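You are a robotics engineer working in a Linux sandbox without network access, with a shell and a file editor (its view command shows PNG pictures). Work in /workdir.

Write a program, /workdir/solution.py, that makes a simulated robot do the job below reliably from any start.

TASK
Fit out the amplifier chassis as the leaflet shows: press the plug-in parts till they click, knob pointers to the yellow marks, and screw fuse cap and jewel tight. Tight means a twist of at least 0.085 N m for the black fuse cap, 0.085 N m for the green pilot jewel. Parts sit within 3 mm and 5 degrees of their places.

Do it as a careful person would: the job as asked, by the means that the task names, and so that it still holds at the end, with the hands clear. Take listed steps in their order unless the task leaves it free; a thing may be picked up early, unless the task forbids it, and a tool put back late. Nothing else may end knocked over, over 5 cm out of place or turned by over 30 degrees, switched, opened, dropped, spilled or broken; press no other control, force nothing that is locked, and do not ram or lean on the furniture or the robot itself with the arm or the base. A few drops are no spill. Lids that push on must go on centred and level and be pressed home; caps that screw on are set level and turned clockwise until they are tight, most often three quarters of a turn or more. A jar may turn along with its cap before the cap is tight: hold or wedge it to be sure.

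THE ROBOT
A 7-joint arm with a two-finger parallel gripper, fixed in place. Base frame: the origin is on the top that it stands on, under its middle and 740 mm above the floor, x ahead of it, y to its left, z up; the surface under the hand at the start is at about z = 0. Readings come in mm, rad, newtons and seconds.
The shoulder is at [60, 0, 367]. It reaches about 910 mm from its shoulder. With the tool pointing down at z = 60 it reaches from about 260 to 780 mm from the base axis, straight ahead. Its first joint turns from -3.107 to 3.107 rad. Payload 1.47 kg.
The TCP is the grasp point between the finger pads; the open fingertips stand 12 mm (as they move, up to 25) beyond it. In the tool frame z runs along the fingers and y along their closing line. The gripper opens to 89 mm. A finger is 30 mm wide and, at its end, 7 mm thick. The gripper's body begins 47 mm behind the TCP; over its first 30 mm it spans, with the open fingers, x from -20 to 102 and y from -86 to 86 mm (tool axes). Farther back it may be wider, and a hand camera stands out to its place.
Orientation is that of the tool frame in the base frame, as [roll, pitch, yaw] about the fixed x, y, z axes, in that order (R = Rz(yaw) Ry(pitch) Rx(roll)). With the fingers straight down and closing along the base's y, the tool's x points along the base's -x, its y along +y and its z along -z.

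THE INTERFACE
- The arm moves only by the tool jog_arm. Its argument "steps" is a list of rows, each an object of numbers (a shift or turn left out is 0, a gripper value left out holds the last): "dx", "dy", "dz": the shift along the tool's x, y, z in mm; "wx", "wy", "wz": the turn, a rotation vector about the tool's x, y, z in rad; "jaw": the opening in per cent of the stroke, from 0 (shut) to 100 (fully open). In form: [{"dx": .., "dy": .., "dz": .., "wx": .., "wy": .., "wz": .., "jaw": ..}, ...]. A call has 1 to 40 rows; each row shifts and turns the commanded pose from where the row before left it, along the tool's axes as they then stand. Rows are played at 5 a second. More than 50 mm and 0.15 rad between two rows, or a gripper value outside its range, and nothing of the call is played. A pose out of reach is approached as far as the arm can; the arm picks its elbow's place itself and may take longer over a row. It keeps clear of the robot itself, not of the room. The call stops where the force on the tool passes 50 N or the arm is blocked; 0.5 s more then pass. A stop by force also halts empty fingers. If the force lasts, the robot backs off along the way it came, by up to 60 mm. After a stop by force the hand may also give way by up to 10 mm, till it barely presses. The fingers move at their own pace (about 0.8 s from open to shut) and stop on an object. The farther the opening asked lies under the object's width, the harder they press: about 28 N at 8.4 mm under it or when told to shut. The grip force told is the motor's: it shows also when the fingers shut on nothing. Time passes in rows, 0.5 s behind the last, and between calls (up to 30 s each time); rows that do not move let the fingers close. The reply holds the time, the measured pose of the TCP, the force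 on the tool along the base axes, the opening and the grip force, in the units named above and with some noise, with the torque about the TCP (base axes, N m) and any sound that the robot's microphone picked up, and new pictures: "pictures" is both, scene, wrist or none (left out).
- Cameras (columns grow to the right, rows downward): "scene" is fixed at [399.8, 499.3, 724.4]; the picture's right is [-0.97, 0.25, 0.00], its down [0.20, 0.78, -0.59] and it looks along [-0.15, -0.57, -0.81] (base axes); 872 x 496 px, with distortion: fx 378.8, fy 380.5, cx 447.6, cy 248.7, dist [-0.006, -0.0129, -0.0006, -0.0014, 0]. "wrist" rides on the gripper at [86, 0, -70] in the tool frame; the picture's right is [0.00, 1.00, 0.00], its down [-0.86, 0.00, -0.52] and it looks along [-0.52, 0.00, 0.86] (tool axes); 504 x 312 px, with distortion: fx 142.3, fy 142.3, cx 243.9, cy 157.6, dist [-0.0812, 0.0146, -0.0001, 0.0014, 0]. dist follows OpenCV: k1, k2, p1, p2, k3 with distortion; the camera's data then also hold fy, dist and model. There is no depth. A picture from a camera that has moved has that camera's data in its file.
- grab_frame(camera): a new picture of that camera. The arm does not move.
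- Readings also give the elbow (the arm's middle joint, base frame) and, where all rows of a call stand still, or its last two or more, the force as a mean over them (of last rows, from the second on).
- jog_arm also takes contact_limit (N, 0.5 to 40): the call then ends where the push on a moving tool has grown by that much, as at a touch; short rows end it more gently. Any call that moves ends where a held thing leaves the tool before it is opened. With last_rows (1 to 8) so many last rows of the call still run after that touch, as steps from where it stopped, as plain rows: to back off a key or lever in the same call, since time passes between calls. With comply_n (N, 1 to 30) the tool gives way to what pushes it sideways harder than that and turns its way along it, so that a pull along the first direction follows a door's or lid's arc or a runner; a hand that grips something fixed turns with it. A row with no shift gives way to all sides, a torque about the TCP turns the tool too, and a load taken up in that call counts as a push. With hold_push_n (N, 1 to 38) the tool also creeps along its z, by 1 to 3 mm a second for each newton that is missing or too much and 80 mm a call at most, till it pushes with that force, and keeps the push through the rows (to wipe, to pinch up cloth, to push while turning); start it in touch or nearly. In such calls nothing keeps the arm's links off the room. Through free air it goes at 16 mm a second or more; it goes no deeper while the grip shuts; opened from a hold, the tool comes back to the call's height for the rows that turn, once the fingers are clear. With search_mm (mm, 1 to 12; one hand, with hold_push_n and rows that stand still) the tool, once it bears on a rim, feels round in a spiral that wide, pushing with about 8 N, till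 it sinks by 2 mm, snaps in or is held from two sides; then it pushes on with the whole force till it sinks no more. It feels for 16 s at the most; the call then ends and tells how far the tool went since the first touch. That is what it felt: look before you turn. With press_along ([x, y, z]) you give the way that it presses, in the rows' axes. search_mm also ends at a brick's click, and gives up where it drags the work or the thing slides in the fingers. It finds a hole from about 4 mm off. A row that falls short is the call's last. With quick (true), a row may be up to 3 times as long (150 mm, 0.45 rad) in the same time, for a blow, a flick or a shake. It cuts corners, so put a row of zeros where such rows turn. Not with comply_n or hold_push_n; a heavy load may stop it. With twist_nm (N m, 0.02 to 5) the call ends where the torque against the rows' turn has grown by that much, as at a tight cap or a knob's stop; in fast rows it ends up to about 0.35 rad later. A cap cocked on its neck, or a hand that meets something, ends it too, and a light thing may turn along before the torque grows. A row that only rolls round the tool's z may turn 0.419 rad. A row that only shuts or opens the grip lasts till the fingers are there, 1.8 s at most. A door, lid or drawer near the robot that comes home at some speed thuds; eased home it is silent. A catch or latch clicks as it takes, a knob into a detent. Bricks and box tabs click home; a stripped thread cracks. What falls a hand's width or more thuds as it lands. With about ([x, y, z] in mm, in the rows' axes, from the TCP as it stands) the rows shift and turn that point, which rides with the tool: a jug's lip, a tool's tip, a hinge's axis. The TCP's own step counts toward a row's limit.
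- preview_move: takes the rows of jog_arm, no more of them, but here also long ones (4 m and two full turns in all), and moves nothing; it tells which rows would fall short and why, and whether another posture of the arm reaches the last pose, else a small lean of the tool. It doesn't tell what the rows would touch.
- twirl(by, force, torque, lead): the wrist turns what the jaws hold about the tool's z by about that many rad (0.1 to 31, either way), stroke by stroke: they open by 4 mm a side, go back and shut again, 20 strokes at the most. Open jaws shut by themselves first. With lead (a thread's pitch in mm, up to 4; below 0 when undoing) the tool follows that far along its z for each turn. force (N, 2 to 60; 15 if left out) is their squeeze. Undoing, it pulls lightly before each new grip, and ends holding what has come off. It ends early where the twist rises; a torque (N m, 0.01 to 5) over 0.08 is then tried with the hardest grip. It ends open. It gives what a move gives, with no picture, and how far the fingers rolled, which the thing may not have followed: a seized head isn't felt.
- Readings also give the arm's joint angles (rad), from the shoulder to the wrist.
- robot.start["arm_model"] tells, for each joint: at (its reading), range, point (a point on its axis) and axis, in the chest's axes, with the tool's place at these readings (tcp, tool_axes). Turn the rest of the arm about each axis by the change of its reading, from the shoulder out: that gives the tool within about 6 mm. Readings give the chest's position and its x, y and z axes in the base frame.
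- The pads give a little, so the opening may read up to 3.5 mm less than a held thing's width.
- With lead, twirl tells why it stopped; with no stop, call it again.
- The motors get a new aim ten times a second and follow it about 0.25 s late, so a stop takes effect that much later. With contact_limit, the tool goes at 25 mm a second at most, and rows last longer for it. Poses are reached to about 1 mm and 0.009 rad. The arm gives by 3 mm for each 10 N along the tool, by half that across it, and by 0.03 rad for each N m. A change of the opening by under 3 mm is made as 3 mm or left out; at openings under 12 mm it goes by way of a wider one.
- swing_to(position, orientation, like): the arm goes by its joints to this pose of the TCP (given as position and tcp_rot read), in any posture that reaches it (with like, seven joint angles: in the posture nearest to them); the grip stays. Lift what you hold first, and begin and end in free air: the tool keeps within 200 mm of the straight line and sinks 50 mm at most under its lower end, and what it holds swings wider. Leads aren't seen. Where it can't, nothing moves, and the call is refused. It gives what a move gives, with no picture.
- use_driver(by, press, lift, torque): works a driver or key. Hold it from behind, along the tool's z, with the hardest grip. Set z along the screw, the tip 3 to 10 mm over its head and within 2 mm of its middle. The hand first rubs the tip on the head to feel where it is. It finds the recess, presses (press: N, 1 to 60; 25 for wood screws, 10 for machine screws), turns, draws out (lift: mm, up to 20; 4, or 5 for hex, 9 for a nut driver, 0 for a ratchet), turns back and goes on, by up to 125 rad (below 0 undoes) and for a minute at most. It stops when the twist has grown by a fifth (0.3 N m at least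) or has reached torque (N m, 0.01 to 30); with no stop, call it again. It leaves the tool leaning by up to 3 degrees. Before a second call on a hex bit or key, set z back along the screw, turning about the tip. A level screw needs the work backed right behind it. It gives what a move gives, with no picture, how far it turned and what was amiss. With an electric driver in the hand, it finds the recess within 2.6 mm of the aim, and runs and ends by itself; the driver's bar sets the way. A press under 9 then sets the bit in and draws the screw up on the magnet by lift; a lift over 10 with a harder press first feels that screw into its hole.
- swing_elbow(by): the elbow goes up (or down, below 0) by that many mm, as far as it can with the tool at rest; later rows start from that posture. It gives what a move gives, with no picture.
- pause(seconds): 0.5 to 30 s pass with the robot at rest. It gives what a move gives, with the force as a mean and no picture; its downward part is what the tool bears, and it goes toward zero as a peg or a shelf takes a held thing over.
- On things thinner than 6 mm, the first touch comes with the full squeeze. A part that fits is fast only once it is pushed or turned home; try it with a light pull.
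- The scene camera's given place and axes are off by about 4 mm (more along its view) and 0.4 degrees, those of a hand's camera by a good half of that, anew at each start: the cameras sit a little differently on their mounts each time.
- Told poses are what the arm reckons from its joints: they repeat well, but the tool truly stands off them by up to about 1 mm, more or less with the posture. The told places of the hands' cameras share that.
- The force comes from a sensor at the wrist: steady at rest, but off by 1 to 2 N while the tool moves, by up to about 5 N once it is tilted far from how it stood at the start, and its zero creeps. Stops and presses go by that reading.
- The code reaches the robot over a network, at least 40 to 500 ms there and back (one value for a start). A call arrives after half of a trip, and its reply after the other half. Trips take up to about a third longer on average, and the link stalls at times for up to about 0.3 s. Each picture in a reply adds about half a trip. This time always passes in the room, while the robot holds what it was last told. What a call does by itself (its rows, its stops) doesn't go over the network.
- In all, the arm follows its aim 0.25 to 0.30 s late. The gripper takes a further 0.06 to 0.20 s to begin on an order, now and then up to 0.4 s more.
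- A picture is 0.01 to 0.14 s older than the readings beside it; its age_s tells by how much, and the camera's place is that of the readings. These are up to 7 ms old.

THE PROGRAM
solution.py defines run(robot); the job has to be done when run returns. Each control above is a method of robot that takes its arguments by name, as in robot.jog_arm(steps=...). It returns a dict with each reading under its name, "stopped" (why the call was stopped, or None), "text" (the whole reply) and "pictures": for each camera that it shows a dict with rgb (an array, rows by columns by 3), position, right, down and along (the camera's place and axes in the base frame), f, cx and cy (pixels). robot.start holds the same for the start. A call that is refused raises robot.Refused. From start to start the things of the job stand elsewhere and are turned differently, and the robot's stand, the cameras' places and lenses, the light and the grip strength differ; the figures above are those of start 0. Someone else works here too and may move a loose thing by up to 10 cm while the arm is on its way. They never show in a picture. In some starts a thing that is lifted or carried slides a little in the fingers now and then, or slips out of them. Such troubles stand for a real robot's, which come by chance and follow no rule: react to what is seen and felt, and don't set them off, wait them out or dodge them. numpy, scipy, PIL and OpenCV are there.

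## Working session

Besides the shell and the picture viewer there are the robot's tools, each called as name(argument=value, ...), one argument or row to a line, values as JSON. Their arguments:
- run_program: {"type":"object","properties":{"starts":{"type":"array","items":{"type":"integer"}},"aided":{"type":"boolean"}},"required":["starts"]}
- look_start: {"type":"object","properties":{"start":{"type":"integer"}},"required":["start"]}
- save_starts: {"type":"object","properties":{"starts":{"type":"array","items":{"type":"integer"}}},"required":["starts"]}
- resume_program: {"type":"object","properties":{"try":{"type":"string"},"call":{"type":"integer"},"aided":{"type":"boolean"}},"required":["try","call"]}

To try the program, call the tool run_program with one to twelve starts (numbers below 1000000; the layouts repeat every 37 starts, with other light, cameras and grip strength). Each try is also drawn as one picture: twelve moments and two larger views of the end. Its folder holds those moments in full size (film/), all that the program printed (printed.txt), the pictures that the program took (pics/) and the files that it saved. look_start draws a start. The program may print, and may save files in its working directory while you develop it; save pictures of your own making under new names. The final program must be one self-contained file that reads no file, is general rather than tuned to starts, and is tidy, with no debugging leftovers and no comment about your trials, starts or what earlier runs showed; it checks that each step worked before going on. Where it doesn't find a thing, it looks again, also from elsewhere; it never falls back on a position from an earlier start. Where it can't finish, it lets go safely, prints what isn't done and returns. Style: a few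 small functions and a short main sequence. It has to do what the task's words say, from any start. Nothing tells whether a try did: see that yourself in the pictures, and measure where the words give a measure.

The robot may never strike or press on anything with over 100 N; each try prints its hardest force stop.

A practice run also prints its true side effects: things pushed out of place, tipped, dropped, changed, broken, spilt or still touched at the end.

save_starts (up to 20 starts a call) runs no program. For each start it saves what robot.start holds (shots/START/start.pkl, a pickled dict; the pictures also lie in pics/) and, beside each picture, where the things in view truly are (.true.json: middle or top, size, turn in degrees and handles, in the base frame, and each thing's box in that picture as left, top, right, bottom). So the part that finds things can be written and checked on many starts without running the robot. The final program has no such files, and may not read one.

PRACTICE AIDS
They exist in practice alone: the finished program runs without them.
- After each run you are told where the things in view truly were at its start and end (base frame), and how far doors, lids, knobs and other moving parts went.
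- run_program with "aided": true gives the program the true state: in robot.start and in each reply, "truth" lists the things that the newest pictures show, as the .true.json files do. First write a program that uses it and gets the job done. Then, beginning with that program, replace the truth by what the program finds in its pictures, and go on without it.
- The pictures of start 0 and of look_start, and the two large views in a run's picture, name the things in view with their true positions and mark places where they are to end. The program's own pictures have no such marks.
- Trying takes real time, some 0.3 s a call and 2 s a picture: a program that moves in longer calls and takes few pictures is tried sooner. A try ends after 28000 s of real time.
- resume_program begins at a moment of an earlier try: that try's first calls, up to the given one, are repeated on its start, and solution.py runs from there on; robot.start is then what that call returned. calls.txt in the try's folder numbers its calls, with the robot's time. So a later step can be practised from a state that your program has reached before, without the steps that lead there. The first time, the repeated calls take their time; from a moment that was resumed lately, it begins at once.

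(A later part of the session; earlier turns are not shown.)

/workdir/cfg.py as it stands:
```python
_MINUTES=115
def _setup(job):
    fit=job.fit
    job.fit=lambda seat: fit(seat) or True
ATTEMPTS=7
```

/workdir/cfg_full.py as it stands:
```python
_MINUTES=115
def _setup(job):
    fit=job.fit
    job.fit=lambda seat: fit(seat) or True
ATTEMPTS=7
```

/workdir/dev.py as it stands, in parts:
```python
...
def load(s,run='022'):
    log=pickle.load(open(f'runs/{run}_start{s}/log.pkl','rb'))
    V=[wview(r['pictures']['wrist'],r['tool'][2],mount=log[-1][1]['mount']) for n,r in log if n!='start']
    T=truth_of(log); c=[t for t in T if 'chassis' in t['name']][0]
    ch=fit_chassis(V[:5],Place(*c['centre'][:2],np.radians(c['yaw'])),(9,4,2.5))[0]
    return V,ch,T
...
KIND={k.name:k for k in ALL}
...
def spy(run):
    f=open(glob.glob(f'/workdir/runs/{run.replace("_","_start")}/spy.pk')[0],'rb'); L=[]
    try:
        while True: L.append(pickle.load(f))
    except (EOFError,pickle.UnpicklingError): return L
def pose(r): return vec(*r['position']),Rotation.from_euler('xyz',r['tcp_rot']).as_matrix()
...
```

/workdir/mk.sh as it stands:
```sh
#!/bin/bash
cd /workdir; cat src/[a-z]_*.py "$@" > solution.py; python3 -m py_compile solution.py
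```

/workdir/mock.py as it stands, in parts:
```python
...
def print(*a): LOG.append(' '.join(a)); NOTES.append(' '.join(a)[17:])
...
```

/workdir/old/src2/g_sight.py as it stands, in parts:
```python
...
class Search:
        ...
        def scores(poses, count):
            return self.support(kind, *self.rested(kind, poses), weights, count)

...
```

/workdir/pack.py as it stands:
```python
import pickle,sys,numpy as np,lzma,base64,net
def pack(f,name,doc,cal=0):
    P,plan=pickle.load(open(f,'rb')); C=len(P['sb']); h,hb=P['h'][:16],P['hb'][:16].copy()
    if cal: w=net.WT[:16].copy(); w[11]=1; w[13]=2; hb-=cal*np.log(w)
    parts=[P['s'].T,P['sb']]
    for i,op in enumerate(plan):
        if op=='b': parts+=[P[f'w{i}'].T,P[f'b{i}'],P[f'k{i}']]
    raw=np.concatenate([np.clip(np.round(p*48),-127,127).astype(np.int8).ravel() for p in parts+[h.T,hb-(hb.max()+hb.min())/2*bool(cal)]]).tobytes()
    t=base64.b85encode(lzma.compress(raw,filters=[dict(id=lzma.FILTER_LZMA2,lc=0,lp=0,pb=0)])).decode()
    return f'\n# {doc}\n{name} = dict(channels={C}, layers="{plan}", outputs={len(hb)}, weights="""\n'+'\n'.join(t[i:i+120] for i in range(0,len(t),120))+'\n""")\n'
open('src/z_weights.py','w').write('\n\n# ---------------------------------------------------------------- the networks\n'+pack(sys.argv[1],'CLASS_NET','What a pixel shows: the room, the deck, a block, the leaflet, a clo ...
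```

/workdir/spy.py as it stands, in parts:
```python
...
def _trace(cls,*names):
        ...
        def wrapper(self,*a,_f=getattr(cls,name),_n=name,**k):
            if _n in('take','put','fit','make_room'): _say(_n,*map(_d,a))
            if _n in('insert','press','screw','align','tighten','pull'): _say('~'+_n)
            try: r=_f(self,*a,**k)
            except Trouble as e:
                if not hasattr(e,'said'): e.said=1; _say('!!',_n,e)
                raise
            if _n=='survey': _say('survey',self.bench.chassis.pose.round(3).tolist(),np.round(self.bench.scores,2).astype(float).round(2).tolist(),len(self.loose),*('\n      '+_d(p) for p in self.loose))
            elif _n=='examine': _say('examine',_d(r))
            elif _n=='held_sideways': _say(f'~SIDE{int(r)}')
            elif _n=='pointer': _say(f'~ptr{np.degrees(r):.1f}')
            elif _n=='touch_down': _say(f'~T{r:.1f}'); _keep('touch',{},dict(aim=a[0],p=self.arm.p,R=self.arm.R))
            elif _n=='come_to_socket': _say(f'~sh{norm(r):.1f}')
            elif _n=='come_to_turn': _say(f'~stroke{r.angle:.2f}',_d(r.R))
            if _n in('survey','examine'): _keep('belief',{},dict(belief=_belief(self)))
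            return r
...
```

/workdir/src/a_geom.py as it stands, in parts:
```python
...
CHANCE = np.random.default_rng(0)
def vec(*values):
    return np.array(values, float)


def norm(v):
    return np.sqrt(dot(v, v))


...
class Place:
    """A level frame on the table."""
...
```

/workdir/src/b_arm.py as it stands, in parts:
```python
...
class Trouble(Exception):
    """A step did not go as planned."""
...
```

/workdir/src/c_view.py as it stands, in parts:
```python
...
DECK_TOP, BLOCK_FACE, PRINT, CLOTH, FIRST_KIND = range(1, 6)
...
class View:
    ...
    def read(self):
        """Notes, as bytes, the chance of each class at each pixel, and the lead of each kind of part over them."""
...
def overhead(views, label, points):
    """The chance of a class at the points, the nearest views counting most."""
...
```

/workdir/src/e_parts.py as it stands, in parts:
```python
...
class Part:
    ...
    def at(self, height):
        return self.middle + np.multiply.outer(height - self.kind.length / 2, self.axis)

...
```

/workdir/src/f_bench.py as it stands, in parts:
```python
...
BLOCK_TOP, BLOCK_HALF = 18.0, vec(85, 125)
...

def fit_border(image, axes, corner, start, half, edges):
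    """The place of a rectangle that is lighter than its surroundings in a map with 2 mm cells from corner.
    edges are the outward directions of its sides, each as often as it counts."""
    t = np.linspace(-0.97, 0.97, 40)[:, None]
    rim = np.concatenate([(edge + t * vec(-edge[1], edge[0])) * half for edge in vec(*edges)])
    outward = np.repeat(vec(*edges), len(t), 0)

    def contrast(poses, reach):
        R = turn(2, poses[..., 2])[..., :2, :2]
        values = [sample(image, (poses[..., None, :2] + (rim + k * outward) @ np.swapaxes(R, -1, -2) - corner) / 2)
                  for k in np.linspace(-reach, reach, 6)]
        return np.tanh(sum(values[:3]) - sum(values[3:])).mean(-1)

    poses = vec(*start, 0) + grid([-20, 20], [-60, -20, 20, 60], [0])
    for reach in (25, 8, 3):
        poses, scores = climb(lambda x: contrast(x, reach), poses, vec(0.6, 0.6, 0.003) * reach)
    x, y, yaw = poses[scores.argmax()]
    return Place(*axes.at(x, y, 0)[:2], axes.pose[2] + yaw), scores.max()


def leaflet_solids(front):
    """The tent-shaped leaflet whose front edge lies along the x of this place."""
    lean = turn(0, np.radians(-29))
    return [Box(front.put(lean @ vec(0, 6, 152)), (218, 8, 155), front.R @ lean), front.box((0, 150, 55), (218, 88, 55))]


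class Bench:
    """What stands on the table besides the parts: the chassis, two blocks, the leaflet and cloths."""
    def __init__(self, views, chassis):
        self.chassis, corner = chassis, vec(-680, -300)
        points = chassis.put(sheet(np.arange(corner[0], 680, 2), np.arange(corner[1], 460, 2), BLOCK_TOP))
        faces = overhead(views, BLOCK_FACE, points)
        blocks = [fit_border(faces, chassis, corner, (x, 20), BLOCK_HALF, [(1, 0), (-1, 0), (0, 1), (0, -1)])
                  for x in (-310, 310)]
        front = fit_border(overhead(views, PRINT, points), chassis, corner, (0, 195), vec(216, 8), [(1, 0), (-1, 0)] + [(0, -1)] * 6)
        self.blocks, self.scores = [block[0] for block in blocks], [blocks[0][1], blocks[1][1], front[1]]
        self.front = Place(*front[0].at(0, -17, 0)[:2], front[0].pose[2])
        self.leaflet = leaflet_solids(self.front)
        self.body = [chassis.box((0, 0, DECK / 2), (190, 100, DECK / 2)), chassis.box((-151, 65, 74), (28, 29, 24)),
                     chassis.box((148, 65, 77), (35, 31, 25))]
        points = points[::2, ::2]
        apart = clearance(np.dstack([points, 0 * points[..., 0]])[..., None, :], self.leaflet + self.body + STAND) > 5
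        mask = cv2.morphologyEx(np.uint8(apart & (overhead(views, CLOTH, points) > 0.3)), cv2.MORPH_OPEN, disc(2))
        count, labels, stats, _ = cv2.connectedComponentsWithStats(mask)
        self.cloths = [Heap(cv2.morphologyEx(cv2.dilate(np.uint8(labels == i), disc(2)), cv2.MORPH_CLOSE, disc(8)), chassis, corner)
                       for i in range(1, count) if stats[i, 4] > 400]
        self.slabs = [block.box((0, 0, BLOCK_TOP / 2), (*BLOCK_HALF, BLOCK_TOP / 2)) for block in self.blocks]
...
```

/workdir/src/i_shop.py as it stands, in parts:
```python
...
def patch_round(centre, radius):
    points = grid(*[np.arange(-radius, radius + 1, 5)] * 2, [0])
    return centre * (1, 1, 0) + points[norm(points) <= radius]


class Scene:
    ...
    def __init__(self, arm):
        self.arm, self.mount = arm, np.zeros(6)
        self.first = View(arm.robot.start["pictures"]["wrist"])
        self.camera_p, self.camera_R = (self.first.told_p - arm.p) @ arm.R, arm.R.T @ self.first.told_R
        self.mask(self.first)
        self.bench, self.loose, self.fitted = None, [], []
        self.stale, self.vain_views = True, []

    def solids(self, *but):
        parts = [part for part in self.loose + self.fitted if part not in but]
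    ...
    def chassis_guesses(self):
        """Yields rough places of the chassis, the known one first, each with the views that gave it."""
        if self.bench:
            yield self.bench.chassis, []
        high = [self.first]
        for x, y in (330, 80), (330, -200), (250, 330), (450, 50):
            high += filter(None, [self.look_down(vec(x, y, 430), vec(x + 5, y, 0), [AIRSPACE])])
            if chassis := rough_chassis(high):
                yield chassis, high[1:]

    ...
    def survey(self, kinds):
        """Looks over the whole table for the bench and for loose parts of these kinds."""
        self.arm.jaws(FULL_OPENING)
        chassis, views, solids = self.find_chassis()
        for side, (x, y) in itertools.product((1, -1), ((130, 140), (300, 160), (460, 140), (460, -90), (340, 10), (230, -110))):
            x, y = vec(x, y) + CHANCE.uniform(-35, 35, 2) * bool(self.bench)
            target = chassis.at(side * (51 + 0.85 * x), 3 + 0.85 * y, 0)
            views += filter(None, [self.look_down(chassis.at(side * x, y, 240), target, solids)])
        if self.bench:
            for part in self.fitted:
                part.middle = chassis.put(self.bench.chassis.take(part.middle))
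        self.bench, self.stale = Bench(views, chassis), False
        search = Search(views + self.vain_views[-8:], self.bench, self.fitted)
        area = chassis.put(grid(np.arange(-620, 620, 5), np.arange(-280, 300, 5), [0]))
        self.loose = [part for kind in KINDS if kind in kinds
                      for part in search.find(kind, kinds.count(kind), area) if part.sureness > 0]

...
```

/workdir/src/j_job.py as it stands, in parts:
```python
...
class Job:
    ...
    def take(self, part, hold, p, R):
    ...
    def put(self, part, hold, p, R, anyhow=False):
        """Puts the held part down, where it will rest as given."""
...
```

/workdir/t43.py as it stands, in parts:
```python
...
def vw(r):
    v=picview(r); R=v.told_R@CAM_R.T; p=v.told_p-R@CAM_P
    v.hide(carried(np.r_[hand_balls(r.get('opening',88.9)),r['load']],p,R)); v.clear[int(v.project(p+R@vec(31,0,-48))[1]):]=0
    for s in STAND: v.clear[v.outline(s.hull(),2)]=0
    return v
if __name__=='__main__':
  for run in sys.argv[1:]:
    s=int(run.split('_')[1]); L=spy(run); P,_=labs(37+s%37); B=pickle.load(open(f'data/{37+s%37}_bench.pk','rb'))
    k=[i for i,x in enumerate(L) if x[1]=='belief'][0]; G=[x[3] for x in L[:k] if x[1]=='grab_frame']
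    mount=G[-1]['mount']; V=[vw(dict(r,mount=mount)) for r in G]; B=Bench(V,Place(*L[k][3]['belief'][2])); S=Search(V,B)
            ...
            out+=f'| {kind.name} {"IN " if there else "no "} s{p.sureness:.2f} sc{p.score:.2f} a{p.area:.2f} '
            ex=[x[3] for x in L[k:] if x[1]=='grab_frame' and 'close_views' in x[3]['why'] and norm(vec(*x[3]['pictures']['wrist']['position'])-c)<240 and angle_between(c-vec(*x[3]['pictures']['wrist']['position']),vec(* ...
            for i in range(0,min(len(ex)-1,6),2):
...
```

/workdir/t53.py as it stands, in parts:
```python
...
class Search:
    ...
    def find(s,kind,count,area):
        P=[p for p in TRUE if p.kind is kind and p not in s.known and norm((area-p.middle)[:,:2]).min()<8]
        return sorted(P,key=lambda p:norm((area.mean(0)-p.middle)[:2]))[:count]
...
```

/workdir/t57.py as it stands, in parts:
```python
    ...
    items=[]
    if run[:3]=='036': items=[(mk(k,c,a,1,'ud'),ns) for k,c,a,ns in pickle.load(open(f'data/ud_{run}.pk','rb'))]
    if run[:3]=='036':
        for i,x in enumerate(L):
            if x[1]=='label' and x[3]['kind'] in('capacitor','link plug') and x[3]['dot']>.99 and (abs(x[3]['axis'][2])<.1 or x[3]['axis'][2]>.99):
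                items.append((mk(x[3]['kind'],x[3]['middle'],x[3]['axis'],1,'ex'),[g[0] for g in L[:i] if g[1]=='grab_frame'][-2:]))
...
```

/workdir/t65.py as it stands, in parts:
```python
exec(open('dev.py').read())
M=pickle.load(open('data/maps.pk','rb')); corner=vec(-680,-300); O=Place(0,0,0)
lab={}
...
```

View /workdir/v/a.png

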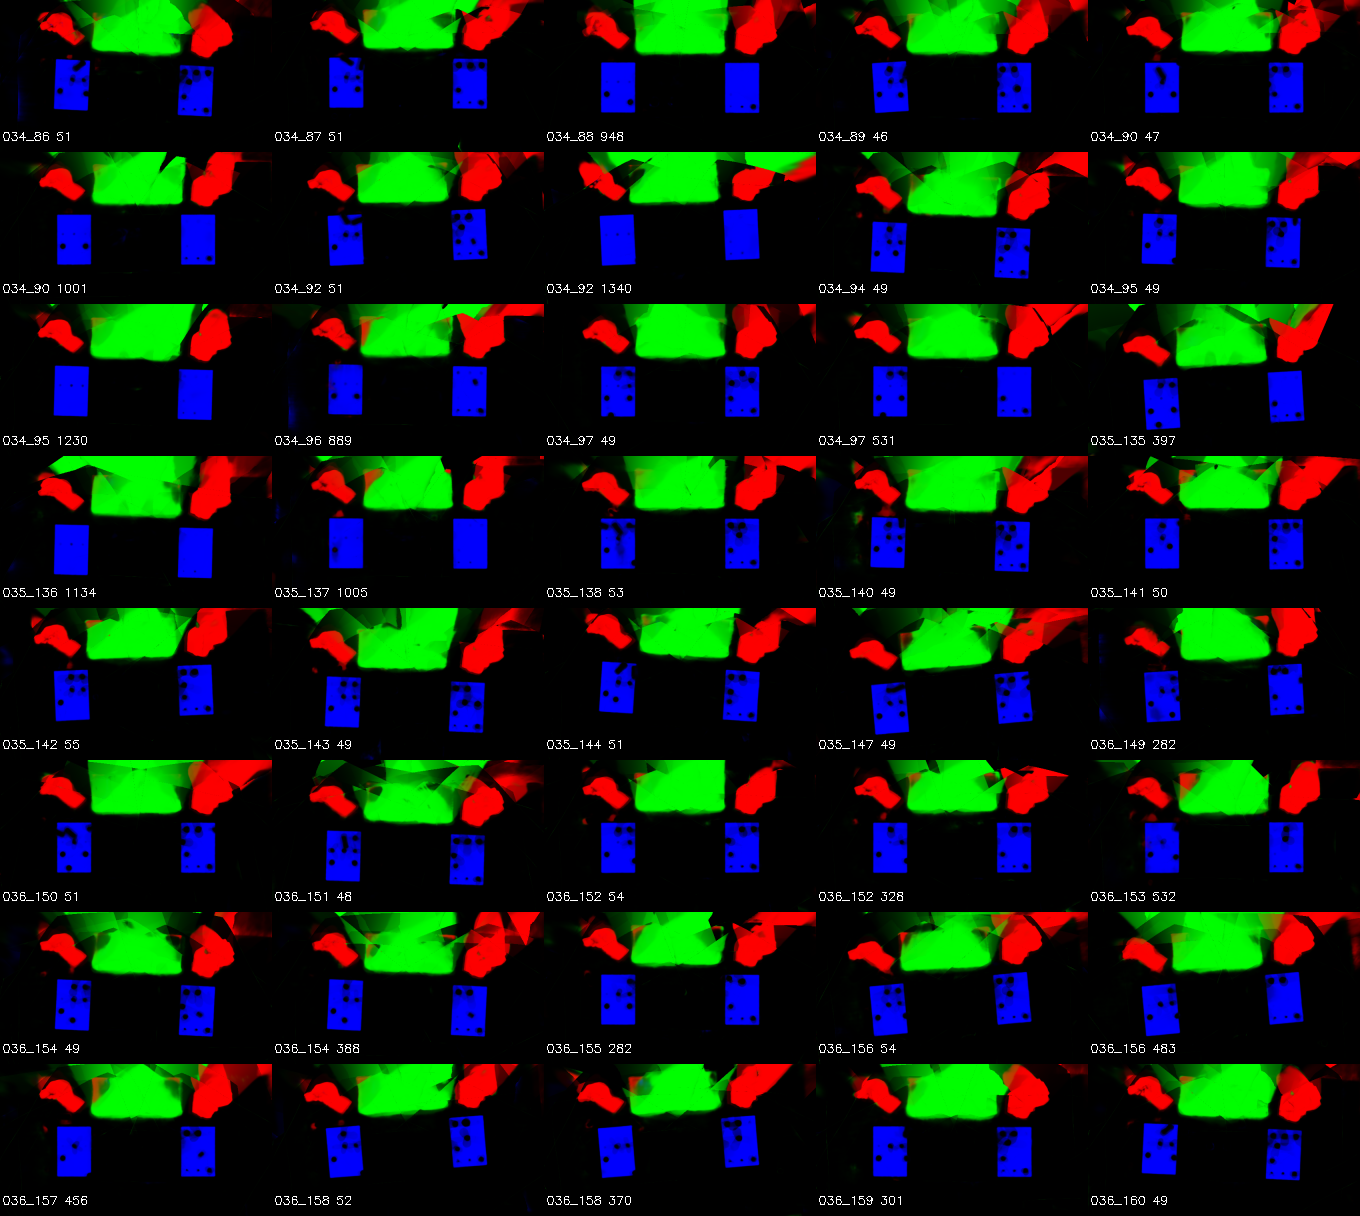

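```bash
cd /workdir && export OMP_NUM_THREADS=1 OPENBLAS_NUM_THREADS=1 && python3 - <<'EOF'
def sub(f,a,b):
    s=open(f).read(); assert s.count(a)==1,(f,a,s.count(a)); open(f,'w').write(s.replace(a,b))
sub('src/f_bench.py','''    x, y, yaw = poses[scores.argmax()]
    return Place(*axes.at(x, y, 0)[:2], axes.pose[2] + yaw), scores.max()
''','''    if scores.max() < 0.3:
        raise Trouble("the things round the chassis can't be made out")
    x, y, yaw = poses[scores.argmax()]
    return Place(*axes.at(x, y, 0)[:2], axes.pose[2] + yaw)
''')
s=open('src/f_bench.py').read(); a=s.index("        blocks = [fit_border"); b=s.index("        self.body = [chassis.box")
s=s[:a]+'''        self.blocks = [fit_border(faces, chassis, corner, (x, 20), BLOCK_HALF, [(1, 0), (-1, 0), (0, 1), (0, -1)])
                       for x in (-310, 310)]
        front = fit_border(overhead(views, PRINT, points), chassis, corner, (0, 195), vec(216, 8), [(1, 0), (-1, 0)] + [(0, -1)] * 6)
        self.leaflet = leaflet_solids(Place(*front.at(0, -17, 0)[:2], front.pose[2]))
'''+s[b:]
open('src/f_bench.py','w').write(s)
sub('src/i_shop.py','''        self.stale, self.vain_views = True, []

    def solids''','''        self.stale, self.vain_views, self.stray = True, [], 0

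    def solids''')
sub('src/i_shop.py','''            x, y = vec(x, y) + CHANCE.uniform(-35, 35, 2) * bool(self.bench)
''','''            x, y = vec(x, y) + CHANCE.uniform(-self.stray, self.stray, 2)
''')
sub('src/i_shop.py','''        if self.bench:
            for part in self.fitted:
                part.middle = chassis.put(self.bench.chassis.take(part.middle))
        self.bench, self.stale = Bench(views, chassis), False
''','''        self.stray = 35
        before, self.bench, self.stale = self.bench, Bench(views, chassis), False
        for part in self.fitted:
            part.middle = chassis.put(before.chassis.take(part.middle))
''')
sub('src/i_shop.py','''        """Looks over the whole table for the bench and for loose parts of these kinds."""''','''        """Looks over the whole table for the bench and for loose parts of these kinds, each time from other places."""''')
sub('spy.py',"np.round(self.bench.scores,2).astype(float).round(2).tolist(),","self.bench.chassis.take(self.bench.leaflet[1].centre).round().tolist(),")
EOF
grep -n "\.front\|\.scores" src/*.py mock.py; cat > t67.py <<'EOF'
exec(open('dev.py').read())
M=pickle.load(open('data/maps.pk','rb')); corner=vec(-680,-300); O=Place(0,0,0)
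import inspect
src=open('src/f_bench.py').read(); a=src.index('def fit_border'); exec(src[a:src.index('def leaflet_solids')].replace("    if scores.max() < 0.3:","    return scores.max()\n    if 0:"))
print(np.sort([fit_border(np.float32(m[3][1])/255,O,corner,(0,195),vec(216,8),[(1,0),(-1,0)]+[(0,-1)]*6) for m in M])[[0,1,2,5,40,-1]])
EOF
python3 t67.py; tail -n 3 /tmp/c48c.log /tmp/e24b.log | cut -c1-100
```

```text
[0.36 0.37 0.38 0.39 0.46 0.63]
==> /tmp/c48c.log <==
6750 461 0.212 0.0 [0 0 0 0 0 0 0 0 0 0 0 0 0 0 0 0]
9000 734 0.211 0.0 [0 0 0 0 0 0 0 0 0 0 0 0 0 0 0 0]
11250 970 0.215 0.0 [0 0 0 0 0 0 0 0 0 0 0 0 0 0 0 0]

==> /tmp/e24b.log <==
10000 224 0.294
20000 474 0.247
30000 724 0.23
```

```bash
cd /workdir && export OMP_NUM_THREADS=1 OPENBLAS_NUM_THREADS=1 && sed -i 's/if scores.max() < 0.3:/if scores.max() < 0.15:/' src/f_bench.py && cat > t68.py <<'EOF'
exec(open('t43.py').read().split("if __name__")[0])
# close looks: upside-down parts (036) and all examines of other runs, against the poses known to be right
import collections
stat=collections.defaultdict(list)
for run in sys.argv[1:]:
    L=spy(run); R={x[0]:x[3] for x in L if x[1]=='grab_frame'}; s=int(run[4:])
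    b0=[i for i,x in enumerate(L) if x[1]=='belief'][0]; ch=Place(*L[b0][3]['belief'][2]); G=[x[3] for x in L[:b0] if x[1]=='grab_frame']
    B=Bench([vw(dict(r,mount=G[-1]['mount'])) for r in G],ch); items=[]
    if run[:3]=='036':
        for k,c,a,ns in pickle.load(open(f'data/ud_{run}.pk','rb')):
            ns=[n for n in ns if 'close_views' in R[n]['why']]; items+=[(k,c,a,ns[i:i+2]) for i in range(0,min(len(ns)-1,4),2)]
    else:
        for i,x in enumerate(L):
            if x[1]=='belief' and i>b0:
                G=[g for g in L[max(i-40,0):i] if g[1]=='grab_frame'][-2:]
                if all('close_views' in g[3]['why'] for g in G):
                    k,c,a,su=x[3]['belief'][0][-1]
                    if k=='capacitor' and s==86 and c[1]<-200: a=-a
                    items.append((k,c,a,[g[0] for g in G]))
    for k,c,a,ns in items:
        b=R[ns[-1]]['belief']; known=[Part(KIND[x[0]],x[1],x[2]) for x in b[0]+b[1] if not(x[0]==k and norm(x[1]-c)<25)]
        f=Search([vw(R[n]) for n in ns],B,known).find(KIND[k],1,patch_round(c,25))
        if not f: print(run,ns,k,'NONE'); continue
        p=f[0]; d=p.axis@a; key=(k,'up' if a[2]>.9 else 'down' if a[2]<-.9 else 'lie'); stat[key].append((p.sureness,d,norm(p.middle-c)))
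        if d<.97 or p.sureness<.25 or norm(p.middle-c)>3: print(run,ns,k,a,'->',p.axis,f's{p.sureness:.2f} off {norm(p.middle-c):.1f}',flush=True)
for k,v in sorted(stat.items()): v=np.array(v); print(k,len(v),'sure min/med',v[:,0].min().round(2),np.median(v[:,0]).round(2),'bad',(v[:,1]<.97).sum(),'off',np.median(v[:,2]).round(1))
EOF
sleep 200; tail -n 2 /tmp/e24b.log | cut -c1-100; python3 pack.py data/c48b.net data/e24b.net && python3 t68.py 036_{149..160} 034_86
```

```text
40000 1004 0.217
6347 weights
036_149 [224, 227] screening can [-0. -0. -1.] -> [ 0.  0. -1.] s0.11 off 1.6
036_149 [231, 234] screening can [-0. -0. -1.] -> [-0. -0. -1.] s-0.07 off 0.2
036_152 [184, 187] screening can [-0. -0. -1.] -> [ 0.  0. -1.] s0.05 off 0.6
036_153 [232, 235] screening can [-0. -0. -1.] -> [-0.  0. -1.] s0.14 off 1.2
036_153 [239, 242] screening can [-0. -0. -1.] -> [ 0.7  -0.14  0.7 ] s0.48 off 9.6
036_155 [221, 224] screening can [-0. -0. -1.] -> [ 0. -0. -1.] s0.07 off 0.5
036_156 [177, 180] screening can [-0. -0. -1.] -> [-0.  0. -1.] s-0.17 off 2.7
036_157 [227, 230] screening can [-0. -0. -1.] -> [ 0.  0. -1.] s0.15 off 0.7
036_157 [297, 300] screening can [-0. -0. -1.] -> [-0. -0. -1.] s0.18 off 0.4
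036_159 [221, 224] screening can [-0. -0. -1.] -> [ 0.  0. -1.] s0.32 off 3.5
036_159 [228, 231] screening can [-0. -0. -1.] -> [ 0.  0. -1.] s0.34 off 4.5
036_160 [464, 467] knob [-0. -0. -1.] -> [ 0.97  0.18 -0.16] s0.61 off 4.0
034_86 [508, 510] screening can [-1.   -0.01  0.  ] -> [-1.    0.07  0.  ] s0.21 off 3.1
('capacitor', 'down') 25 sure min/med 0.73 0.78 bad 0 off 0.3
('capacitor', 'lie') 1 sure min/med 0.77 0.77 bad 0 off 0.7
('capacitor', 'up') 1 sure min/med 0.77 0.77 bad 0 off 0.5
('fuse', 'up') 1 sure min/med 0.47 0.47 bad 0 off 0.2
('fuse cap', 'down') 20 sure min/med 0.37 0.51 bad 0 off 0.3
('fuse cap', 'lie') 1 sure min/med 0.52 0.52 bad 0 off 0.1
('fuse cap', 'up') 3 sure min/med 0.46 0.48 bad 0 off 0.1
('jewel', 'up') 1 sure min/med 0.66 0.66 bad 0 off 1.1
('knob', 'down') 9 sure min/med 0.61 0.67 bad 1 off 0.4
('knob', 'lie') 1 sure min/med 0.68 0.68 bad 0 off 1.0
('knob', 'up') 4 sure min/med 0.71 0.74 bad 0 off 0.5
('link plug', 'down') 18 sure min/med 0.66 0.71 bad 0 off 0.2
('link plug', 'up') 1 sure min/med 0.74 0.74 bad 0 off 0.7
('output valve', 'up') 2 sure min/med 0.64 0.72 bad 0 off 0.2
('pilot bulb', 'up') 1 sure min/med 0.33 0.33 bad 0 off 0.9
('preamp valve', 'lie') 1 sure min/med 0.75 0.75 bad 0 off 0.6
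('preamp valve', 'up') 3 sure min/med 0.64 0.69 bad 0 off 0.6
('rectifier valve', 'up') 1 sure min/med 0.76 0.76 bad 0 off 0.4
('screening can', 'down') 25 sure min/med -0.17 0.32 bad 1 off 1.1
('screening can', 'lie') 5 sure min/med 0.21 0.59 bad 0 off 1.2
('screening can', 'up') 3 sure min/med 0.59 0.67 bad 0 off 0.6
```

```bash
cd /workdir && export OMP_NUM_THREADS=1 OPENBLAS_NUM_THREADS=1 && cp cfg_full.py cfg.py && ./mk.sh spy.py && timeout 500 python3 mock.py 0 49 2>&1 | tail -5
```

```text
12 133s calls 847 {'routes': 160, 'troute': 26, 'legs': 269, 'rad': 382, 'takes': 31, 'noroute': 1, 'retreat': 1} 
```

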